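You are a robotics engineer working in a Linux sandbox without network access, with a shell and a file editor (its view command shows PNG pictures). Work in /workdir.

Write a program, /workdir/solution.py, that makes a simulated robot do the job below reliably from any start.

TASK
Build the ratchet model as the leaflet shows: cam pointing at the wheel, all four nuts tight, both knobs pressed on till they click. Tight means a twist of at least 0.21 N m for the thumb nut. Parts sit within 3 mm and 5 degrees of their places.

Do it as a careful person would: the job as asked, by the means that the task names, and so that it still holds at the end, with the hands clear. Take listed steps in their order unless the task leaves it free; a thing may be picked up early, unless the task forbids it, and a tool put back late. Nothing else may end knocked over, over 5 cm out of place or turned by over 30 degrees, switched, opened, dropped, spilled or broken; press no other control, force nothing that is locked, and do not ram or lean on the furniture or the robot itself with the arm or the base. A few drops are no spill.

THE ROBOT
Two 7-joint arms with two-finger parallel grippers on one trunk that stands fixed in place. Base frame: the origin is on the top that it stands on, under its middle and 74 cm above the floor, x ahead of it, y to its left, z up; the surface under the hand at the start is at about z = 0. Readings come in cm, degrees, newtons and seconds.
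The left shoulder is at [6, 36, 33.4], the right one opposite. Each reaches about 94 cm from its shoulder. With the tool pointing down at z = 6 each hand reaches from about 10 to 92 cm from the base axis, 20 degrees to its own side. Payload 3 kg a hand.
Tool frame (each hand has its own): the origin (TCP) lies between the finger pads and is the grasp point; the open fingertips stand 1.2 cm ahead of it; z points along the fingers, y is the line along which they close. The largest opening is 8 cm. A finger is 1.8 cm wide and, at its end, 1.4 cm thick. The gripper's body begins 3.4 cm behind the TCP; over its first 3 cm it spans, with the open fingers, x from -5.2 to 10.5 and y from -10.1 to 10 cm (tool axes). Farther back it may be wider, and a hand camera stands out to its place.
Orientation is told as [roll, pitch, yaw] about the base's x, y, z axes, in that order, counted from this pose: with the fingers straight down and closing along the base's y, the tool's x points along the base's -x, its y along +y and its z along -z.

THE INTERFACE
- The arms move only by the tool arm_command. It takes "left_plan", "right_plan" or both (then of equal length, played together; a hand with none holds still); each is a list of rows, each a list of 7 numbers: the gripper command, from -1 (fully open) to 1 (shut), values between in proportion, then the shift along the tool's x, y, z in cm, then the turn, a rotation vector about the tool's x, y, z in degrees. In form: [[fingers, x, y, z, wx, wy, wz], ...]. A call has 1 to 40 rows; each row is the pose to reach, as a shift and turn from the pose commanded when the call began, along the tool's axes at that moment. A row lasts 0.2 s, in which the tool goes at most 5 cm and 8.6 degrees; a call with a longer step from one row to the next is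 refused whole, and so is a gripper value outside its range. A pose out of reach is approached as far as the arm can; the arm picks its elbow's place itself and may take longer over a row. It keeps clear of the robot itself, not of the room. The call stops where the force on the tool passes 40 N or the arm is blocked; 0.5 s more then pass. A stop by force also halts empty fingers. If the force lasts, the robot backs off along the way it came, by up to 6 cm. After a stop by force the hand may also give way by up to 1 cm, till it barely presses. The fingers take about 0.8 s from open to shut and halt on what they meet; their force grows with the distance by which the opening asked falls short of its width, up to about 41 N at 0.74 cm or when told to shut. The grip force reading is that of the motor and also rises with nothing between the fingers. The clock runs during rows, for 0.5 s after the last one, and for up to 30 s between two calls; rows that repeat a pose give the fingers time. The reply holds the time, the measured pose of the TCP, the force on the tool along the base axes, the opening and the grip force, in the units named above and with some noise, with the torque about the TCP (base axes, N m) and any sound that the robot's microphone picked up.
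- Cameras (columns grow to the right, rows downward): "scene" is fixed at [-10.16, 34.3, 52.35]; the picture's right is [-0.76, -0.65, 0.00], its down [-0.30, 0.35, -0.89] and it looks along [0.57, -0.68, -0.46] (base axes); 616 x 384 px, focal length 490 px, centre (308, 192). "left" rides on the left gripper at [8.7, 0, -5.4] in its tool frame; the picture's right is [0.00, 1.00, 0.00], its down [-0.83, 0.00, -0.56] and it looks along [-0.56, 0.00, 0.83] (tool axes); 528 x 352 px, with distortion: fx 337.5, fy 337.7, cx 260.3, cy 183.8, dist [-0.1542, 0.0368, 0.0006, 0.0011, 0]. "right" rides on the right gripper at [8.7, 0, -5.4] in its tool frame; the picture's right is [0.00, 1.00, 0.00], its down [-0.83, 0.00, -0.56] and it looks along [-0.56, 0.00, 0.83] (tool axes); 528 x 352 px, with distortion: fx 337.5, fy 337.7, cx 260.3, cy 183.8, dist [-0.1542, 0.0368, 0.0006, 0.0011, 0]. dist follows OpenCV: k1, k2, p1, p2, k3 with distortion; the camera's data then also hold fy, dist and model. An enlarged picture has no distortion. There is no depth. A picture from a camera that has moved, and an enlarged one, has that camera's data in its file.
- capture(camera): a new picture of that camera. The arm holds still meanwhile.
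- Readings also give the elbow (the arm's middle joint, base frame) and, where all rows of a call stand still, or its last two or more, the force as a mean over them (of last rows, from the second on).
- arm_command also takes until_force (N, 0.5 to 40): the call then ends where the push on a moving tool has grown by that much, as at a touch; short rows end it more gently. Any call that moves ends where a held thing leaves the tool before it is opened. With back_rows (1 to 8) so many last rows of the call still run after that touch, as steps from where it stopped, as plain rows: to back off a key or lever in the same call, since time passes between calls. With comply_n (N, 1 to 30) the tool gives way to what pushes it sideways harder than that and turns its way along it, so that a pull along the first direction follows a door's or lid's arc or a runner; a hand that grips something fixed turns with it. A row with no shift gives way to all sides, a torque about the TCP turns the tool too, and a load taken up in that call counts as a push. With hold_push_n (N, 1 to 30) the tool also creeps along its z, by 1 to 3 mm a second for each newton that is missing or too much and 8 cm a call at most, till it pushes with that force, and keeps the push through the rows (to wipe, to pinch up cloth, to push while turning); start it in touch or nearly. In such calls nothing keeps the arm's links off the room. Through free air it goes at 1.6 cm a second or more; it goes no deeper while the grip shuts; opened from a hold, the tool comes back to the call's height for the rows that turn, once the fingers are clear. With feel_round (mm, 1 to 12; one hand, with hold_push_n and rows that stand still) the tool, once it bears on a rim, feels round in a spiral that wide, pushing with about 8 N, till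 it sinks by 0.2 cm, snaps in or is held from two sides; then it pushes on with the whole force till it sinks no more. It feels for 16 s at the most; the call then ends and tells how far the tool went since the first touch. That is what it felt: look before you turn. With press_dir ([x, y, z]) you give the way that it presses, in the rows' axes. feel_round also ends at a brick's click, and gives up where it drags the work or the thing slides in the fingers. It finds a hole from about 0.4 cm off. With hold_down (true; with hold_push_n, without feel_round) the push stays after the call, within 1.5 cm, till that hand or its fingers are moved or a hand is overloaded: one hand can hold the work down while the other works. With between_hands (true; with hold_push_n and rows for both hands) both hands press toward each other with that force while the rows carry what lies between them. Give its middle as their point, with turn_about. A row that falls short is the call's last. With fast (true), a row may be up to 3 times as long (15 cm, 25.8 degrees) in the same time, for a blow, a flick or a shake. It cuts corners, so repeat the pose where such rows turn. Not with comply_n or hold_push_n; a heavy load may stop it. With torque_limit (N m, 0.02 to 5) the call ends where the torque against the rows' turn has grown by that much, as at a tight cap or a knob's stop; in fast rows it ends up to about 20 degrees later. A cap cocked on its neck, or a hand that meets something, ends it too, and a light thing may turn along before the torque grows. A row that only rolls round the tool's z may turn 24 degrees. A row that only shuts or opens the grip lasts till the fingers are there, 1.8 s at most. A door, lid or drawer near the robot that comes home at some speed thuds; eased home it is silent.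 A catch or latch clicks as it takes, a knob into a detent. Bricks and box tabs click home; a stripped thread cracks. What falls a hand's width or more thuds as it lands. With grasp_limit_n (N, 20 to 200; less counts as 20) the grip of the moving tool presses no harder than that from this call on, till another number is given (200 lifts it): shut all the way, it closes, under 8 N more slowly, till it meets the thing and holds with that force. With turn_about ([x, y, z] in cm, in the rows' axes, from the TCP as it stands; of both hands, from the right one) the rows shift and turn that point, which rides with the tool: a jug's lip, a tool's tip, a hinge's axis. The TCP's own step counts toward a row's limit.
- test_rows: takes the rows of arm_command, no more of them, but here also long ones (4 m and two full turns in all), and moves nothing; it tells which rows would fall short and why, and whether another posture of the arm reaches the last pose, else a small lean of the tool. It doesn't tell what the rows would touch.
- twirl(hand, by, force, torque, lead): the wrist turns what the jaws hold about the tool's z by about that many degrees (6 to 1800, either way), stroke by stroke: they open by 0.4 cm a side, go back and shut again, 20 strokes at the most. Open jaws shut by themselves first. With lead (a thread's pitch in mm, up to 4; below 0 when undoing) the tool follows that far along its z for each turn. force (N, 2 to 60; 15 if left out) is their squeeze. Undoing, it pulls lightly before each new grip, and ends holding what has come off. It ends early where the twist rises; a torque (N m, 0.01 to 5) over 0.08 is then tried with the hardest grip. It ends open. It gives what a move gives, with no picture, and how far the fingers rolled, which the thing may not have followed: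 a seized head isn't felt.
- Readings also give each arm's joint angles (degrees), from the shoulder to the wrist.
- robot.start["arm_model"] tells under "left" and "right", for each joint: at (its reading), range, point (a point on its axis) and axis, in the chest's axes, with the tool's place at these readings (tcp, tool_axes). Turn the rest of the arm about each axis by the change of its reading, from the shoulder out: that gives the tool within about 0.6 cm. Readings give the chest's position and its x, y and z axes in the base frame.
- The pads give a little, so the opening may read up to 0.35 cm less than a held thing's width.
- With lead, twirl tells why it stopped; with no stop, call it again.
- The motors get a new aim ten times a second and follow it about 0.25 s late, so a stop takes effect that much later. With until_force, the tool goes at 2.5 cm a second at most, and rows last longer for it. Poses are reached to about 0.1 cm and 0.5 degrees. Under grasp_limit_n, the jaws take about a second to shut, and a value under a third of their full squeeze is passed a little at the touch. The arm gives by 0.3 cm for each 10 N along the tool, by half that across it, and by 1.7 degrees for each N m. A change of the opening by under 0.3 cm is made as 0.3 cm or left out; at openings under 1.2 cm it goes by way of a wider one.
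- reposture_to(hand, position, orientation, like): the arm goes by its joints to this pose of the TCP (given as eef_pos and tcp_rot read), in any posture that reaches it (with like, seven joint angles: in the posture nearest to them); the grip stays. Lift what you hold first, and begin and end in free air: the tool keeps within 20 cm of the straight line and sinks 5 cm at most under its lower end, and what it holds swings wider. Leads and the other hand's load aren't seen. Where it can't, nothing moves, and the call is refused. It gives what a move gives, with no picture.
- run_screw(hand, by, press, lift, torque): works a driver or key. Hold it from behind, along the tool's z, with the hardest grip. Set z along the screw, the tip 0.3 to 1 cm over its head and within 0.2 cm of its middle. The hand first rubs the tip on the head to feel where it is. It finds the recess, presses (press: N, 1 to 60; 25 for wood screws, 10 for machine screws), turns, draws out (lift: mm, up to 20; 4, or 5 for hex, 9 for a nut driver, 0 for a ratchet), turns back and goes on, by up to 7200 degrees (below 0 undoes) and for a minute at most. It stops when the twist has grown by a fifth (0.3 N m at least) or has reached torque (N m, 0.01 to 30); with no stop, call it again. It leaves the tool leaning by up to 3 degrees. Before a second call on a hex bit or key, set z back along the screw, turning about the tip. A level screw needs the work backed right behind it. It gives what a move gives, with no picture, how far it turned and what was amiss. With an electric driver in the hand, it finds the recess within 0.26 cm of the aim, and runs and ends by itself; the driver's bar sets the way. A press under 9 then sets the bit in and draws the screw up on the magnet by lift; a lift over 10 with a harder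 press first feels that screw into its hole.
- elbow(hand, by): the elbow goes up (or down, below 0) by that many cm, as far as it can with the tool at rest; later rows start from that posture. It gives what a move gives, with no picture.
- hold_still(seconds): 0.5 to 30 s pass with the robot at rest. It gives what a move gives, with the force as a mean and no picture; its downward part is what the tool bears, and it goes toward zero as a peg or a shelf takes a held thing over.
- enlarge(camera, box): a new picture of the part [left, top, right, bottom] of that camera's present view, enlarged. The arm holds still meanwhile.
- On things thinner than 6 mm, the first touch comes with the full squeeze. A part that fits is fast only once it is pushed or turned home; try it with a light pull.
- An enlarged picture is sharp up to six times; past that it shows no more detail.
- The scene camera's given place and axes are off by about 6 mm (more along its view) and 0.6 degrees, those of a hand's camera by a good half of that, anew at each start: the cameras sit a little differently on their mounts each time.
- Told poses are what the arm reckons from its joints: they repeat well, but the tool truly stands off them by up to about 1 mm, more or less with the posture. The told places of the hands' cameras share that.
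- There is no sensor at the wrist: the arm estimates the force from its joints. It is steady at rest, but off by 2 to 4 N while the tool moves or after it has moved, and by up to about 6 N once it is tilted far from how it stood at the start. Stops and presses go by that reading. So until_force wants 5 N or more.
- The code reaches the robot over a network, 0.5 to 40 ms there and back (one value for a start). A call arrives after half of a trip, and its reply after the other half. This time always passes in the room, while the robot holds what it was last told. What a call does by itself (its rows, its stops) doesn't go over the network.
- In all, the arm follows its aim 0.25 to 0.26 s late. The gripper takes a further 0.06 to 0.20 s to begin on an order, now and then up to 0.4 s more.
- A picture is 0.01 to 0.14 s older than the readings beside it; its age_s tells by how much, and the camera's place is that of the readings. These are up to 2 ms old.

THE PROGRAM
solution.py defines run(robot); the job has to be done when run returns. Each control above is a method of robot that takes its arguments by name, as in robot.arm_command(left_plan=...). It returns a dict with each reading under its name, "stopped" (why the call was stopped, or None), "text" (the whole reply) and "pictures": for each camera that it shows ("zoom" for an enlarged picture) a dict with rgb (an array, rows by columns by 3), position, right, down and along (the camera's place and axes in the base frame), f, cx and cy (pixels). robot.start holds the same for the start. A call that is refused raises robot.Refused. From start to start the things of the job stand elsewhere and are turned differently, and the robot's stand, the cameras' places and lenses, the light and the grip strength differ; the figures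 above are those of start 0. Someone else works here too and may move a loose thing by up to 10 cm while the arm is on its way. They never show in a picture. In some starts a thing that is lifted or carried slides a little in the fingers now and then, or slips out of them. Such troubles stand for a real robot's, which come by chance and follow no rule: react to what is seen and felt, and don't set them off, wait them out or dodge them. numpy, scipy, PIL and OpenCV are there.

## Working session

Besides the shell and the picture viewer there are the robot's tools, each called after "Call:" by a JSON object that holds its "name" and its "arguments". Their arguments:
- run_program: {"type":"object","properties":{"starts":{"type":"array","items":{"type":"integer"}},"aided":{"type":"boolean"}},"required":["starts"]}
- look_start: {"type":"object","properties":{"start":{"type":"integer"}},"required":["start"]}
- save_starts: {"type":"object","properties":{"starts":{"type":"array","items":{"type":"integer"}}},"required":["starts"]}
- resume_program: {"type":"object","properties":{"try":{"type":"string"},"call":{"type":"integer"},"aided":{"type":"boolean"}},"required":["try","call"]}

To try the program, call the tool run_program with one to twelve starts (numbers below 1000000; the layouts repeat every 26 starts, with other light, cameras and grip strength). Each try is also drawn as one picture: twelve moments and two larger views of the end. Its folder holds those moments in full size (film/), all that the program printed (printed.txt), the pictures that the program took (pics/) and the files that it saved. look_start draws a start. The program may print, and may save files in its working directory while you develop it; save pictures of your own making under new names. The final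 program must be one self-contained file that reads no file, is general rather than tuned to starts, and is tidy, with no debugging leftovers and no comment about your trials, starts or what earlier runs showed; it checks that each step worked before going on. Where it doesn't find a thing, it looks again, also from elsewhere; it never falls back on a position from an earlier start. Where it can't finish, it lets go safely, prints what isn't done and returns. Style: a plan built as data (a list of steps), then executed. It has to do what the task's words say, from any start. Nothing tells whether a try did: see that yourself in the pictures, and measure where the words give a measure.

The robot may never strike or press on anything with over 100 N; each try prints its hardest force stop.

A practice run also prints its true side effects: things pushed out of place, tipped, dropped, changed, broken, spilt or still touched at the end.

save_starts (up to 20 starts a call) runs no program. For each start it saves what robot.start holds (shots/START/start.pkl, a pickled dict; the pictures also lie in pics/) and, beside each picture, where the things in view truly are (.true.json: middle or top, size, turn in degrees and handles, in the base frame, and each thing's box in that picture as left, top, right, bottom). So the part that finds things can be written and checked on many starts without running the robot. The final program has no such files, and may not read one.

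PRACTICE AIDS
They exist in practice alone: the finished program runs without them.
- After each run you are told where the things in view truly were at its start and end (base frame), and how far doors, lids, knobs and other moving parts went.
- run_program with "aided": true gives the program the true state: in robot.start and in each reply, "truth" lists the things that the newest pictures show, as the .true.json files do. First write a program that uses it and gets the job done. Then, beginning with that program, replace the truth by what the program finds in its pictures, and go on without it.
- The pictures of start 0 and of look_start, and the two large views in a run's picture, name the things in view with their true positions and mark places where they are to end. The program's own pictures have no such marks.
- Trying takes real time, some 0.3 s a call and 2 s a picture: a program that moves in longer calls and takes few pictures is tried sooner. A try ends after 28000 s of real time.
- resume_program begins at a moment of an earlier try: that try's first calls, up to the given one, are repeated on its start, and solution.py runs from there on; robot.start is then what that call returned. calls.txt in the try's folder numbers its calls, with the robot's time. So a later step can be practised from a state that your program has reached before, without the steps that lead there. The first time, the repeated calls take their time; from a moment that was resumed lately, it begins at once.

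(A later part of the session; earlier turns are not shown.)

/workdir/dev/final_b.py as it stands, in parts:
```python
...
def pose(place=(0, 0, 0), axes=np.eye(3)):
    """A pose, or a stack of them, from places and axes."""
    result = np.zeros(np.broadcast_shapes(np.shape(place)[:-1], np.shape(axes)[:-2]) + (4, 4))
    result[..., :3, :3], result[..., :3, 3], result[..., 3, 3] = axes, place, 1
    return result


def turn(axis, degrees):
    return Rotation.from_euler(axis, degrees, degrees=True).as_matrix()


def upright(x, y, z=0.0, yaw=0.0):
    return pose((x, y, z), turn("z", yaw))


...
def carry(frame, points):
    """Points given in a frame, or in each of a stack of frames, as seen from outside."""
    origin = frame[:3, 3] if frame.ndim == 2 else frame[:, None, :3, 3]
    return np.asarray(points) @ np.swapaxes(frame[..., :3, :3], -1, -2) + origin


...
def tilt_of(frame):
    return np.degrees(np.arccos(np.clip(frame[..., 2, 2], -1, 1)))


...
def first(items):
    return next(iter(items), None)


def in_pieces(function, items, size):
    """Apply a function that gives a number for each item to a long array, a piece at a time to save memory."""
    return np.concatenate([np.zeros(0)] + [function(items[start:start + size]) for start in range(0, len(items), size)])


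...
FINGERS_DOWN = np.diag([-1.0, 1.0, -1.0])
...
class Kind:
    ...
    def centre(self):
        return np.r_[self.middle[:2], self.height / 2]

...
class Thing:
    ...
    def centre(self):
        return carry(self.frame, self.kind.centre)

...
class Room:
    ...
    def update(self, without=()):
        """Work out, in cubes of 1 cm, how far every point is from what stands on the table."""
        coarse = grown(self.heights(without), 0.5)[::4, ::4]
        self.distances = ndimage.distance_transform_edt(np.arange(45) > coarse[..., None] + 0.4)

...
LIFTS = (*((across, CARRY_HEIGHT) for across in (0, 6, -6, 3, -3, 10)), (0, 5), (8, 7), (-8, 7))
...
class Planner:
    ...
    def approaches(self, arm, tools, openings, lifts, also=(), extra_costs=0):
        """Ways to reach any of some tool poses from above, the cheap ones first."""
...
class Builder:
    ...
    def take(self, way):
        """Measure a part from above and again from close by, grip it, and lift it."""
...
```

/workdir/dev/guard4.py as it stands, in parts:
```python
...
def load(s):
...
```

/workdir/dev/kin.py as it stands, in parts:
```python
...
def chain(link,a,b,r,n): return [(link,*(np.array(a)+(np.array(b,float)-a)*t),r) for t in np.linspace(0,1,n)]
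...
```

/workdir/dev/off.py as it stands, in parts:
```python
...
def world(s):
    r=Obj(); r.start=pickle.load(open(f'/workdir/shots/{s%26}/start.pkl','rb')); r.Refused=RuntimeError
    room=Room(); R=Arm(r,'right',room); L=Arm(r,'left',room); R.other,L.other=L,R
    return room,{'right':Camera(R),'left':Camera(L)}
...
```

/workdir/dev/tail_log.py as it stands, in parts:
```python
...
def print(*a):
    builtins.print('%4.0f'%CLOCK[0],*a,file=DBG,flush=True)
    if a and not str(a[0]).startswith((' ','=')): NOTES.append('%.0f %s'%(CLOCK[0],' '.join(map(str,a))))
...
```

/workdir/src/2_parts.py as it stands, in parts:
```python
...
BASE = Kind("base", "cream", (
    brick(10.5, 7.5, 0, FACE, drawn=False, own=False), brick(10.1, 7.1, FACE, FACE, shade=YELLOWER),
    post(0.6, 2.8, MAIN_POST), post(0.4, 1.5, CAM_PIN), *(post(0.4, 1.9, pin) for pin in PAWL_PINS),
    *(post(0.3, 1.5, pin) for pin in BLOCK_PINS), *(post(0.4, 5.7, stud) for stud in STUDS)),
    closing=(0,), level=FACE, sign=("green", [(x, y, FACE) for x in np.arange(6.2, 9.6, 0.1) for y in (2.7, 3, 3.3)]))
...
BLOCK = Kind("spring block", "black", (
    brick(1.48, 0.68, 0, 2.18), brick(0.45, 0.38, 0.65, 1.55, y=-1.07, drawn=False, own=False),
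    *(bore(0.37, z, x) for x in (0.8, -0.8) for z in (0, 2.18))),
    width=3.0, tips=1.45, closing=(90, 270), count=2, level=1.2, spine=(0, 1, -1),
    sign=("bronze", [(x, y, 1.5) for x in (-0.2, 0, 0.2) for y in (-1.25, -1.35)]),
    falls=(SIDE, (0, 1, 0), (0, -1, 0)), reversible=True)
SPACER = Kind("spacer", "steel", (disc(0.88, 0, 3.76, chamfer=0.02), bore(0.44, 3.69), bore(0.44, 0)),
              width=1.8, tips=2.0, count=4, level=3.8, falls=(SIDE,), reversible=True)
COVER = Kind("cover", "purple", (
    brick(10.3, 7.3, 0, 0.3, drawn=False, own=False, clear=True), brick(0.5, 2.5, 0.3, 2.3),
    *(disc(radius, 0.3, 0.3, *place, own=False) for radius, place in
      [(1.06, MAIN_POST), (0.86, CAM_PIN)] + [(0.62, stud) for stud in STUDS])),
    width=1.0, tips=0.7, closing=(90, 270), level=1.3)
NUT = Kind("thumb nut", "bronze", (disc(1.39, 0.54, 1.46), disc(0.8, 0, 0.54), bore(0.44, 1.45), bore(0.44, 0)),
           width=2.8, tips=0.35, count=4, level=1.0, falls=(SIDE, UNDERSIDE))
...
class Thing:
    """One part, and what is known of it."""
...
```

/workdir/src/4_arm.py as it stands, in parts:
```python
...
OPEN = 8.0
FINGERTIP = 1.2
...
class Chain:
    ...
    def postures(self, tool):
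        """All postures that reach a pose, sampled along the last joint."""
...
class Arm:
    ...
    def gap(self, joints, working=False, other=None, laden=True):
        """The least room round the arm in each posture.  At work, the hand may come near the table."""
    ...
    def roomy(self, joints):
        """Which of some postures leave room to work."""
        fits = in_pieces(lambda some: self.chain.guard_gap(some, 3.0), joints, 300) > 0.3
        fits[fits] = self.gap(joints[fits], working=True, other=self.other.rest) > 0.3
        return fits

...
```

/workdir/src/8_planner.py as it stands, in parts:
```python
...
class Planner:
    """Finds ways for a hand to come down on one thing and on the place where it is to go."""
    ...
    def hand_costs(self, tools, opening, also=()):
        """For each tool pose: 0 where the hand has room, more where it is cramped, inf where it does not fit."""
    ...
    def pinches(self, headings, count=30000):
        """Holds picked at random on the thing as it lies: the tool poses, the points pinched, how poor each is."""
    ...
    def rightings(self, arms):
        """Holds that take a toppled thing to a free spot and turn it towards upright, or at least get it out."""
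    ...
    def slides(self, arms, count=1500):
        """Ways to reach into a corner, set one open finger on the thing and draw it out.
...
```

View /workdir/v/m093.png

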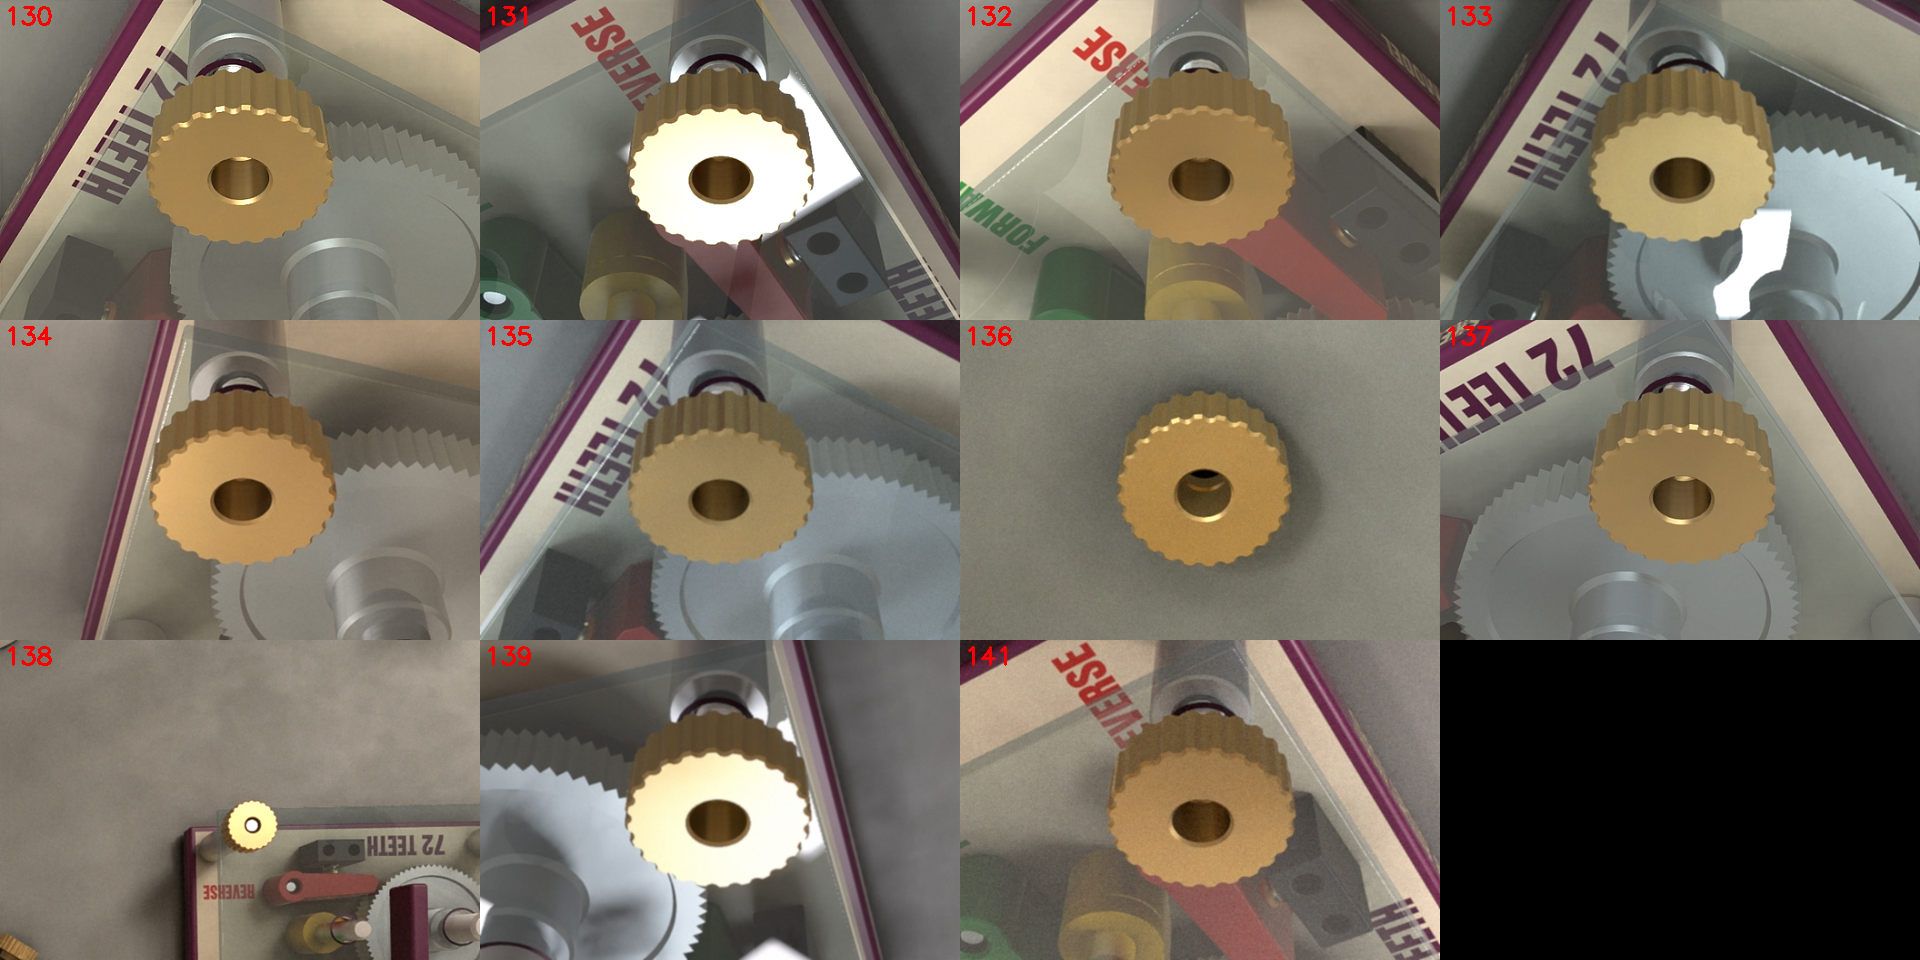

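```bash
cd /workdir; python3 - <<'EOF'
import glob,cv2,os,numpy as np
ims=[]
for s in range(130,142):
    if s==140: continue
    f=sorted(glob.glob(f'runs/093_start{s}/pics/*_zoom.png'),key=lambda f:int(os.path.basename(f).split('_')[0]))[-2]
    im=cv2.imread(f); im=np.clip(im*(120/im.mean()),0,255).astype('u1')
    ims.append(cv2.putText(cv2.resize(im,(480,320)),str(s),(4,24),0,.8,(0,0,255),2))
ims.append(ims[0]*0)
cv2.imwrite('v/m093.png',np.vstack([np.hstack(ims[i:i+4]) for i in range(0,12,4)]))
EOF
sed -n 165,212p src/8_planner.py; grep -n "SHOULDERS\b" src/1_basics.py src/4_arm.py | head -5; grep -n "def hand_costs" -A32 src/8_planner.py; grep -n "def clears" -A12 src/8_planner.py
```

```text
            stroke = turns[np.logical_and.accumulate(free)].max(initial=0)
            options += [(approach.cost + 6000 / stroke, approach, stroke)] if stroke > 60 else []
        return min(options, key=lambda option: option[0], default=None)

    def pinches(self, headings, count=30000):
        """Holds picked at random on the thing as it lies: the tool poses, the points pinched, how poor each is."""
        kind, frame, random = self.kind, self.thing.frame, self.room.random
        leans, heights = random.uniform(-42, 62, count), random.uniform(0.4, kind.height - 0.35, count)
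        axes = turn("yz", np.c_[leans, random.choice(headings, count)]) @ FINGERS_DOWN
        anchors = carry(frame, np.c_[random.choice(kind.spine, count), np.zeros(count), heights])
        offsets = random.uniform((-0.7, -3, -0.3), (0.7, 3, 0.9), (count, 3))
        offsets[::2, 1] = 0
        places = anchors - (axes @ offsets[..., None])[..., 0]
        places[:, 2] = np.maximum(places[:, 2], lowest(frame, kind.corners).clip(0) + 0.22 + finger_depth(leans))
        across, aside, ahead = ((anchors - places)[:, None] @ axes)[:, 0].T
        inside = np.minimum(0.9 - np.abs(across), FINGERTIP - ahead)    # how far within the pads the point lies
        widths = in_pieces(lambda lines: np.ptp(lines @ kind.corners.T, axis=1), axes[:, :, 1] @ frame[:3, :3], 2000)
        costs = (30 * (0.8 - inside).clip(0) + (2 + 2 * anchors[:, 2]) * np.abs(aside) + 0.1 * np.abs(leans)
                 + 2 * length(anchors - self.thing.centre) + 2 * (widths - widths.min()))
        return pose(places, axes)[inside > 0.25], anchors[inside > 0.25], costs[inside > 0.25]

    def rough_ways(self, arms, spots, headings=range(360), swing=0):
        """Holds at any turn and off the middle: the shutting fingers pull the thing in.

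        On the way to one of the spots it may be swung about the closing line, towards upright."""
        (tools, anchors, costs), random = self.pinches(headings), self.room.random
        swings = random.choice((1, -1), len(tools)) * swing * random.uniform(0.85, 1, len(tools))
        turns = Rotation.from_rotvec(tools[:, :3, 1] * swings[:, None], degrees=True).as_matrix()
        swung = pose(axes=turns) @ pose(-anchors)
        ends, frames = swung @ tools, swung @ self.thing.frame
        ends[:, :3, 3] -= ends[:, :3, 1] * (ends[:, :3, 1] * ends[:, :3, 3]).sum(1)[:, None]
        ends[:, 2, 3] -= in_pieces(lambda some: lowest(some, self.kind.corners), frames, 2000)
        drops = (0.2 - in_pieces(lowest_of_hand, ends, 2000)).clip(0)
        ends[:, 2, 3] += drops
        askew = np.abs(tilt_of(frames) - (tilt_of(self.thing.frame) - swing))
        costs = costs + 20 * drops + askew
        good = np.flatnonzero((drops < 0.7) & (askew < 15) & ((costs < 42) | (not swing)))
        good = good[in_pieces(lowest_of_hand, tools[good], 2000) > 0.15]
        good = good[self.hand_costs(tools[good], 2.0) < np.inf]
        tools, ends, costs = tools[good], ends[good], costs[good]
        for arm in arms if len(good) else ():
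            takes = self.approaches(arm, tools, (3.2, 4.5, 6.2, OPEN), LIFTS, [self.thing], costs)
            for take in itertools.islice(takes, 8):
                end = ends[np.abs(tools - take.tool).sum((1, 2)).argmin()]
                puts = (put for spot in spots for put in self.approaches(
                    arm, [upright(*spot, yaw) @ end for yaw in range(0, 360, 15)], [max(take.opening, 4.5)], LIFTS[:1]))
                yield from (Way(arm, self.thing, take, put, rough=True) for put in itertools.islice(puts, 1))

src/4_arm.py:5:SHOULDERS = {"right": (6, -36), "left": (6, 36)}
src/4_arm.py:93:        self.foot = pose((*SHOULDERS[side], 0.1))
77:    def hand_costs(self, tools, opening, also=()):
78-        """For each tool pose: 0 where the hand has room, more where it is cramped, inf where it does not fit."""
79-        hand = guards_at(opening)[GUARD_LINK == HAND]
80-
81-        def costs_of(tools):
82-            points = carry(tools, hand_points(opening))
83-            walls = self.room.to_walls(points).min(1)
84-            if length(tools[:, :2, 3]).min() < 25:
85-                mast = ball_gaps(points, np.zeros(points.shape[1]), MAST[:22, :3], MAST[:22, 3])
86-                walls = np.minimum(walls, 0.5 + mast)
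87-            near, wide = ((points[..., 2] - at_cells(heights, points)).min(1) for heights in (self.near, self.wide))
88-            gaps = np.where((walls < 0.6) | (near < 0.15), 0, to_shoulder(tools).clip(None, 1))
89-            for thing in (*self.others, *also):
90-                close = (gaps > 0.15) & (length(tools[:, :2, 3] - thing.frame[:2, 3]) < thing.kind.extent + 16)
91-                gaps[close] = np.minimum(gaps[close], thing.clearance(points[close]).min(1))
92-            return np.where(gaps > 0.15, 10.0 * (walls < 1.6) + 10.0 * (wide < 0.15) + 20 * (1 - gaps), np.inf)
93-
94-        def to_shoulder(tools):
95-            return ball_gaps(carry(tools, hand[:, :3]), hand[:, 3], self.feet[:, :3], self.feet[:, 3]) - 0.1
96-
97-        tools = np.reshape(tools, (-1, 4, 4))
98-        costs, free = np.full(len(tools), np.inf), in_pieces(to_shoulder, tools, 2000) > 0.15
99-        costs[free] = in_pieces(costs_of, tools[free], 72)
100-        return costs
101-
102-    def approaches(self, arm, tools, openings, lifts, also=(), extra_costs=0):
103-        """Ways to reach any of some tool poses from above, the cheap ones first."""
104-        tools = np.array(tools)
105-        fits = np.array([self.hand_costs(tools, opening, also) + 4 * rank + extra_costs
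106-                         for rank, opening in enumerate(openings)])
107-        for failed in arm.failed:
108-            unlike = np.abs((tools - failed) * (2, 2, 2, 0.3)).max((1, 2))
109-            fits += np.where(unlike > 0.2, 20 * (1 - unlike).clip(0), np.inf)
128:    def clears(self, shifts):
129-        """Whether the thing, so shifted, stays clear of the others."""
130-        points = carry(self.thing.frame, self.kind.corners) + shifts[:, None]
131-        return all(thing.clearance(points).min() > 0.4 for thing in self.others)
132-
133-    def puts(self, arm, grip, goals, facing=None):
134-        """Ways to bring the thing to any of some goals; with the camera towards a point, if one is given."""
135-        tools = np.array([frame @ grip for goal in goals for frame in turned_round(self.kind, goal)])
136-        costs = 0 if facing is None else 10 + (tools[:, :2, 0] * (facing - tools[:, :2, 3])).sum(1)
137-        return self.approaches(arm, tools, [release_opening(self.kind)], lifts_from(goals[0]), (), costs)
138-
139-    def ways(self, arms, start, goals, leans=LEANS, facing=None):
140-        """Proper holds that take the thing from a pose to any of some goals, best first."""
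```

View /workdir/v/m093.png

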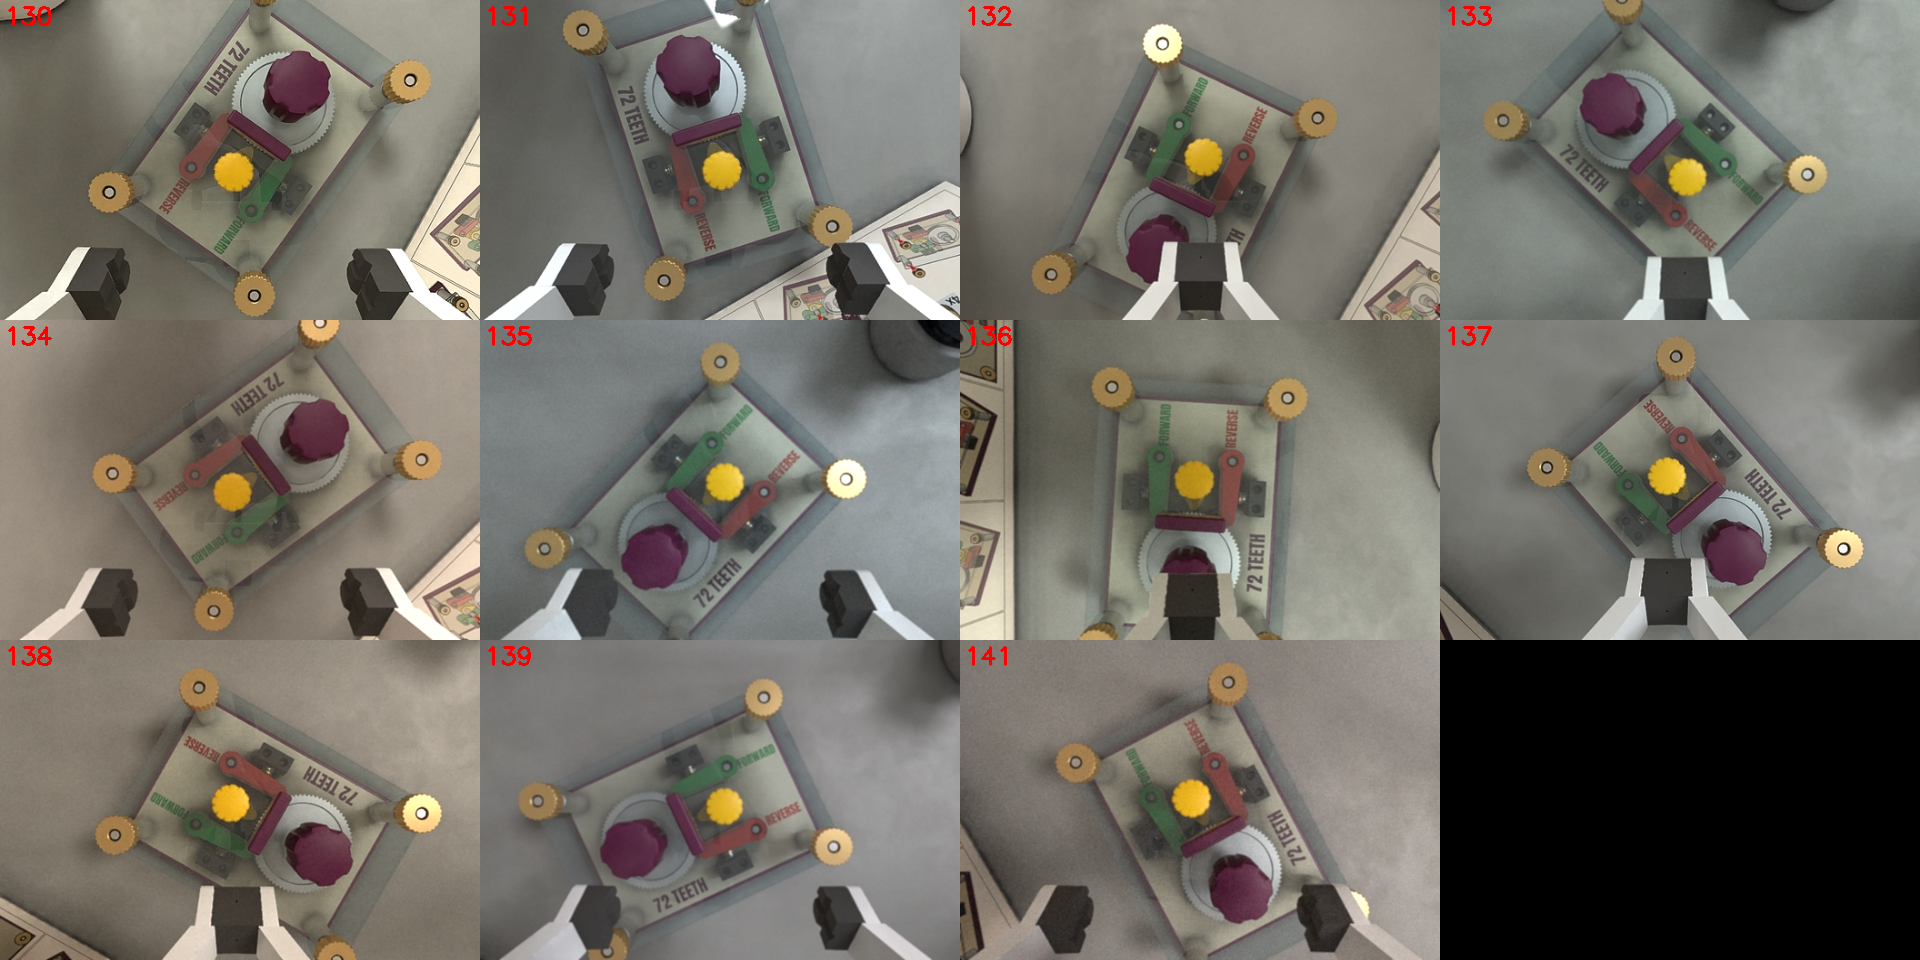

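```bash
cd /workdir/dev; ls ../runs/*_start{10,36,62,88}/log.pkl; grep -n "^BLOCK" -A4 ../src/2_parts.py; sed -n 110,127p ../src/8_planner.py; cat > t140.py <<'EOF'
from off import *
f=sorted(glob.glob('/workdir/runs/*_start88/log.pkl')+glob.glob('/workdir/runs/*_start62/log.pkl')+glob.glob('/workdir/runs/*_start36/log.pkl'))[-1]
D=pickle.load(open(f,'rb')); room,cams=world(10); arms=[cams['right'].arm,cams['left'].arm]
room.walls=D['walls']; room.fixtures=D['fixtures']; print(f,room.walls)
for a in arms: a.joints=np.array(a.rest,float); a.failed=[]
def T(k,x,y,yaw=0): return Thing(k,upright(x,y,0,yaw))
for yaw in map(float,sys.argv[1:]):
    fr=upright(0,0,0,yaw)@pose(axes=turn('y',90)); c=carry(fr,BLOCK.corners); fr=pose((14.8-(c[:,0].min()+c[:,0].max())/2,-42.3-(c[:,1].min()+c[:,1].max())/2,-c[:,2].min()))@fr
    b=Thing(BLOCK,fr)
    room.things=[T(BASE,22.4,-16.1,77),b,T(BLOCK,49.7,-40.6,-147),T(NUT,32.5,-31.6),T(NUT,45.8,-31.2),T(NUT,35.9,-40.9),T(NUT,27.9,-48.1),T(SPACER,41.4,-39.2),T(SPACER,39.4,-15.7),T(COVER,42.5,13,-90)]
    room.update(); t=time.time()
    w=first(Planner(room,b).rightings(arms)); print(yaw,b.toppled,'right',w and (w.arm.side,round(w.take.cost)),round(time.time()-t),flush=True); t=time.time()
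    s=first(Planner(room,b).slides(arms)); print(yaw,'slide',s and (s[0].side,s[2],s[1].cost),round(time.time()-t),flush=True)
EOF
(timeout 60 python3 t140.py -38 142 > a.txt 2>&1 &); timeout 60 python3 t140.py 52 -128; sleep 1; cat a.txt
```

```text
../runs/039_start10/log.pkl
../runs/053_start10/log.pkl
../runs/056_start10/log.pkl
../runs/061_start10/log.pkl
../runs/068_start36/log.pkl
../runs/069_start62/log.pkl
../runs/071_start62/log.pkl
../runs/079_start88/log.pkl
../runs/080_start88/log.pkl
../runs/086_start88/log.pkl
104:BLOCK_PINS = [(x, y) for y in (5.2, -5.2) for x in (1.0, 2.6)]
105-STUDS = [(9.0, 6.0), (9.0, -6.0), (-9.0, -6.0), (-9.0, 6.0)]
106-
107-
108-def pawl(name, colour, side):
--
135:BLOCK = Kind("spring block", "black", (
136-    brick(1.48, 0.68, 0, 2.18), brick(0.45, 0.38, 0.65, 1.55, y=-1.07, drawn=False, own=False),
137-    *(bore(0.37, z, x) for x in (0.8, -0.8) for z in (0, 2.18))),
138-    width=3.0, tips=1.45, closing=(90, 270), count=2, level=1.2, spine=(0, 1, -1),
139-    sign=("bronze", [(x, y, 1.5) for x in (-0.2, 0, 0.2) for y in (-1.25, -1.35)]),
        order = np.argsort(fits.min(0))[:np.isfinite(fits.min(0)).sum()]
        for batch in (order[start:start + 24] for start in range(0, min(len(order), 720), 24)):
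            postures = [arm.chain.postures(tool) for tool in tools[batch]]
            joints, which = np.vstack(postures), np.repeat(batch, list(map(len, postures)))
            roomy = arm.roomy(joints)
            joints, which = joints[roomy], which[roomy]
            for rank, (across, up) in enumerate(lifts if roomy.any() else ()):
                shifts = across * np.cross(tools[which, :3, 1], (0, 0, 1)) + (0, 0, up)
                hovers, costs = arm.rises(joints, shifts)
                costs = costs + fits.min(0)[which] + 8 * rank
                bests = (np.where(which == index, costs, np.inf).argmin() for index in set(which[costs < np.inf]))
                for k in sorted(bests, key=lambda k: costs[k]):
                    tool, opening = tools[which[k]], openings[fits[:, which[k]].argmin()]
                    steps = np.outer((0.12, 0.25, 0.45, 0.7, 1), shifts[k])
                    passes = self.hand_costs(pose(steps) @ tool, opening, also).max() < np.inf
                    if passes and (not across or self.clears(steps)):
                        yield Approach(tool, joints[k], hovers[k], shifts[k], opening, costs[k])

/workdir/runs/086_start88/log.pkl [(array([0., 1.]), np.float64(-52.7)), (array([-1.,  0.]), np.float64(-72.55999999999995))]
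52.0 True right None 1
52.0 slide None 1
-128.0 True right None 1
-128.0 slide None 1
/workdir/runs/086_start88/log.pkl [(array([0., 1.]), np.float64(-52.7)), (array([-1.,  0.]), np.float64(-72.55999999999995))]
-38.0 True right None 1
-38.0 slide None 1
142.0 True right None 1
142.0 slide None 1
```

```bash
cd /workdir/dev; grep -n "def roomy" -A10 ../src/4_arm.py; grep -n "def rises" -A22 ../src/4_arm.py; grep -n "def gap" -A26 ../src/4_arm.py; grep -n "^LIFTS" -A1 ../src/8_planner.py; grep -n "self.feet" ../src/8_planner.py | head -3; cat >> t140.py <<'EOF'
P=Planner(room,b)
tools,anch,costs=P.pinches(range(360),120000); g=in_pieces(lowest_of_hand,tools,2000)>.15; tools=tools[g]; print('low',g.sum())
for op in (2.0,3.2):
    c=P.hand_costs(tools,op); print('hand',op,(c<np.inf).sum())
ok=tools[c<np.inf]; print('leans',np.percentile((180-tilt_of(ok))*np.sign(ok[:,2,0]),[0,50,100]) if len(ok) else '')
for arm in arms:
    n=r=0; best=-9
    for t in ok[:300]:
        j=arm.chain.postures(t); n+=len(j)>0
        if len(j): r+=arm.roomy(j).any(); best=max(best,arm.gap(j,working=True,other=arm.other.rest).max())
    print(arm.side,'ik',n,'roomy',r,'gap',best)
random=room.random; top=(*b.centre[:2],2.96); count=90000
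axes = turn("yxz", random.uniform((-15, -11, 0), (15, 11, 360), (count, 3))) @ FINGERS_DOWN
tips = random.uniform((-0.6, 4.3, FINGERTIP), (0.6, 4.9, FINGERTIP), (count, 3)); tips[::2, 1] *= -1
tools = pose(top, axes) @ pose(-tips); ok=tools[P.hand_costs(tools,OPEN)<np.inf]; print('slide hand',len(ok))
for arm in arms:
    js=[arm.chain.postures(t) for t in ok[:200]]; print(arm.side,sum(len(j)>0 for j in js),sum(arm.roomy(j).any() for j in js if len(j)))
EOF
timeout 90 python3 t140.py -38
```

```text
229:    def roomy(self, joints):
230-        """Which of some postures leave room to work."""
231-        fits = in_pieces(lambda some: self.chain.guard_gap(some, 3.0), joints, 300) > 0.3
232-        fits[fits] = self.gap(joints[fits], working=True, other=self.other.rest) > 0.3
233-        return fits
234-
235-    def rises(self, joints, lift):
236-        """From each of some postures: the one after a lift into free air, and how awkward that is (inf: no way)."""
237-        lift = np.broadcast_to(lift, (len(joints), 3))
238-        path, possible = self.chain.follow(joints, lift)
239-        hovers, costs = path[-1], np.full(len(joints), np.inf)
235:    def rises(self, joints, lift):
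236-        """From each of some postures: the one after a lift into free air, and how awkward that is (inf: no way)."""
237-        lift = np.broadcast_to(lift, (len(joints), 3))
238-        path, possible = self.chain.follow(joints, lift)
239-        hovers, costs = path[-1], np.full(len(joints), np.inf)
240-        possible[possible] = self.gap(hovers[possible], other=self.other.rest, laden=False) > 0.3
241-        if possible.any():
242-            passed = np.vstack([path[:-2:2], path[-1:]])[:, possible]
243-            gaps = self.gap(passed, working=True, other=self.other.rest).min(0)
244-            swing = np.abs(hovers - joints).max(1) / length(lift)
245-            costs[possible] = np.where(gaps > 0.25, self.awkwardness(joints[possible], gaps) + swing[possible], np.inf)
246-        return hovers, costs
247-
248-    def route(self, goal, room=TRAVEL_GAP):
249-        """A free path of straight legs in joint space: direct, or by two trees grown towards each other."""
250-        ends, random = np.array([self.joints, goal]), self.room.random
251-        end_gaps = self.gap(ends) - 0.3
252-
253-        def span(a, b):
254-            return length((a - b) * JOINT_WEIGHT)
255-
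256-        def free(a, b):
257-            steps = np.linspace(a, b, int(span(a, b) / 2) + 2)
192:    def gap(self, joints, working=False, other=None, laden=True):
193-        """The least room round the arm in each posture.  At work, the hand may come near the table."""
194-        if joints.ndim > 2 or not 0 < len(joints) <= 300:
195-            gaps = in_pieces(lambda some: self.gap(some, working, other, laden), joints.reshape(-1, 7), 300)
196-            return gaps.reshape(joints.shape[:-1])
197-        links, balls = BALL_LINK, BALLS
198-        if self.load and laden and not working:
199-            extra = np.array([(*carry(self.grip, (*xy, prism.low + 0.5)), 1.0) for prism in self.load.kind.prisms
200-                              for xy in prism.outline[::len(prism.outline) // 4]])
201-            links, balls = np.r_[links, [HAND] * len(extra)], np.vstack([balls, extra])
202-        centres, radii = self.chain.balls(joints, links, balls), balls[:, 3]
203-        height_on_link = np.where(links == 2, -balls[:, 1], 0)
204-        moving = (links > 2) | (height_on_link > 10)
205-        exposed = moving & ((links < HAND) | (not working))
206-        other = self.other.joints if other is None else other
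207-        guards, outer = self.chain.balls(joints, GUARD_LINK, GUARDS), GUARD_LINK > 2
208-        other_balls, other_guards = self.other.chain.balls(other), self.other.chain.balls(other, GUARD_LINK, GUARDS)
209-
210-        def between(these, those):
211-            return ball_gaps(centres[..., these, :], radii[these], centres[..., those, :], radii[those])
212-        return np.min([
213-            (self.room.to_table(centres[..., exposed, :]) - radii[exposed]).min(-1),
214-            (self.room.to_walls(centres[..., exposed, :]) - radii[exposed]).min(-1),
215-            ball_gaps(centres[..., exposed, :], radii[exposed], MAST[:, :3], MAST[:, 3]),
216-            ball_gaps(centres[..., moving, :], radii[moving], other_balls, BALLS[:, 3]) - (1.0 if working else 4.6),
217-            ball_gaps(guards[..., outer, :], GUARDS[outer, 3], other_guards, GUARDS[:, 3]) - 0.5,
218-            self.chain.guard_gap(joints, 3.0 if working else OPEN),
7:LIFTS = (*((across, CARRY_HEIGHT) for across in (0, 6, -6, 3, -3, 10)), (0, 5), (8, 7), (-8, 7))
8-LEANS = (0, 12, -12, 24, -22, 36, -30, 45, 52, 58)
74:        self.feet = np.vstack([GUARDS[GUARD_LINK == 0] + (x, y, 0.1, 0) for x, y in SHOULDERS.values()])
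95:            return ball_gaps(carry(tools, hand[:, :3]), hand[:, 3], self.feet[:, :3], self.feet[:, 3]) - 0.1
/workdir/runs/086_start88/log.pkl [(array([0., 1.]), np.float64(-52.7)), (array([-1.,  0.]), np.float64(-72.55999999999995))]
-38.0 True right None 0
-38.0 slide None 1
low 67486
hand 2.0 20
hand 3.2 14
leans [-35.57  50.69  60.29]
right ik 14 roomy 0 gap 0.24847151634261966
left ik 0 roomy 0 gap -9
slide hand 2
right 2 0
left 0 0
```

```bash
cd /workdir/dev; sed -i '/^P=Planner/,$d' t140.py; cat >> t140.py <<'EOF'
P=Planner(room,b); t=time.time(); good=[]
for i in range(12):
    tools,anch,costs=P.pinches(range(360),120000); tools=tools[in_pieces(lowest_of_hand,tools,2000)>.15]
    good.append(tools[P.hand_costs(tools,2.0)<np.inf])
good=np.vstack(good); arm=arms[0]
g=np.array([max([-9,*arm.gap(j,working=True,other=arm.other.rest)]) if len(j:=arm.chain.postures(x)) else -9 for x in good])
print(len(good),np.sort(g)[-8:],round(time.time()-t))
a=list(itertools.islice(P.approaches(arm,good,(3.2,4.5,6.2,OPEN),LIFTS,[b]),3)); print('approaches',[(x.opening,round(x.cost)) for x in a])
EOF
(timeout 70 python3 t140.py 52 > a.txt 2>&1 &); timeout 70 python3 t140.py -38 | tail -2; sleep 2; tail -2 a.txt
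```

```text
242 [0.25 0.25 0.3  0.42 0.42 0.49 0.51 0.57] 9
approaches []
174 [0.28 0.32 0.32 0.34 0.34 0.34 0.34 0.46] 9
approaches []
```

```bash
cd /workdir; cmp solution.py dev/final_b.py && cmp solution.py runs/093_start141/solution.py && echo "solution.py is the tested version"; python3 -m py_compile solution.py; grep -c "slipped" runs/093_*/printed.txt | grep -v ":0"; awk '{$1="";$2="";print}' runs/093_start135/calls.txt | sort | uniq -c | sort -rn | head
```

```text
solution.py is the tested version
runs/093_start131/printed.txt:1
runs/093_start136/printed.txt:3
runs/093_start137/printed.txt:1
runs/093_start138/printed.txt:1
runs/093_start140/printed.txt:1
    647   s arm_command
    302   s enlarge
    161   s reposture_to
     76   s hold_still
```

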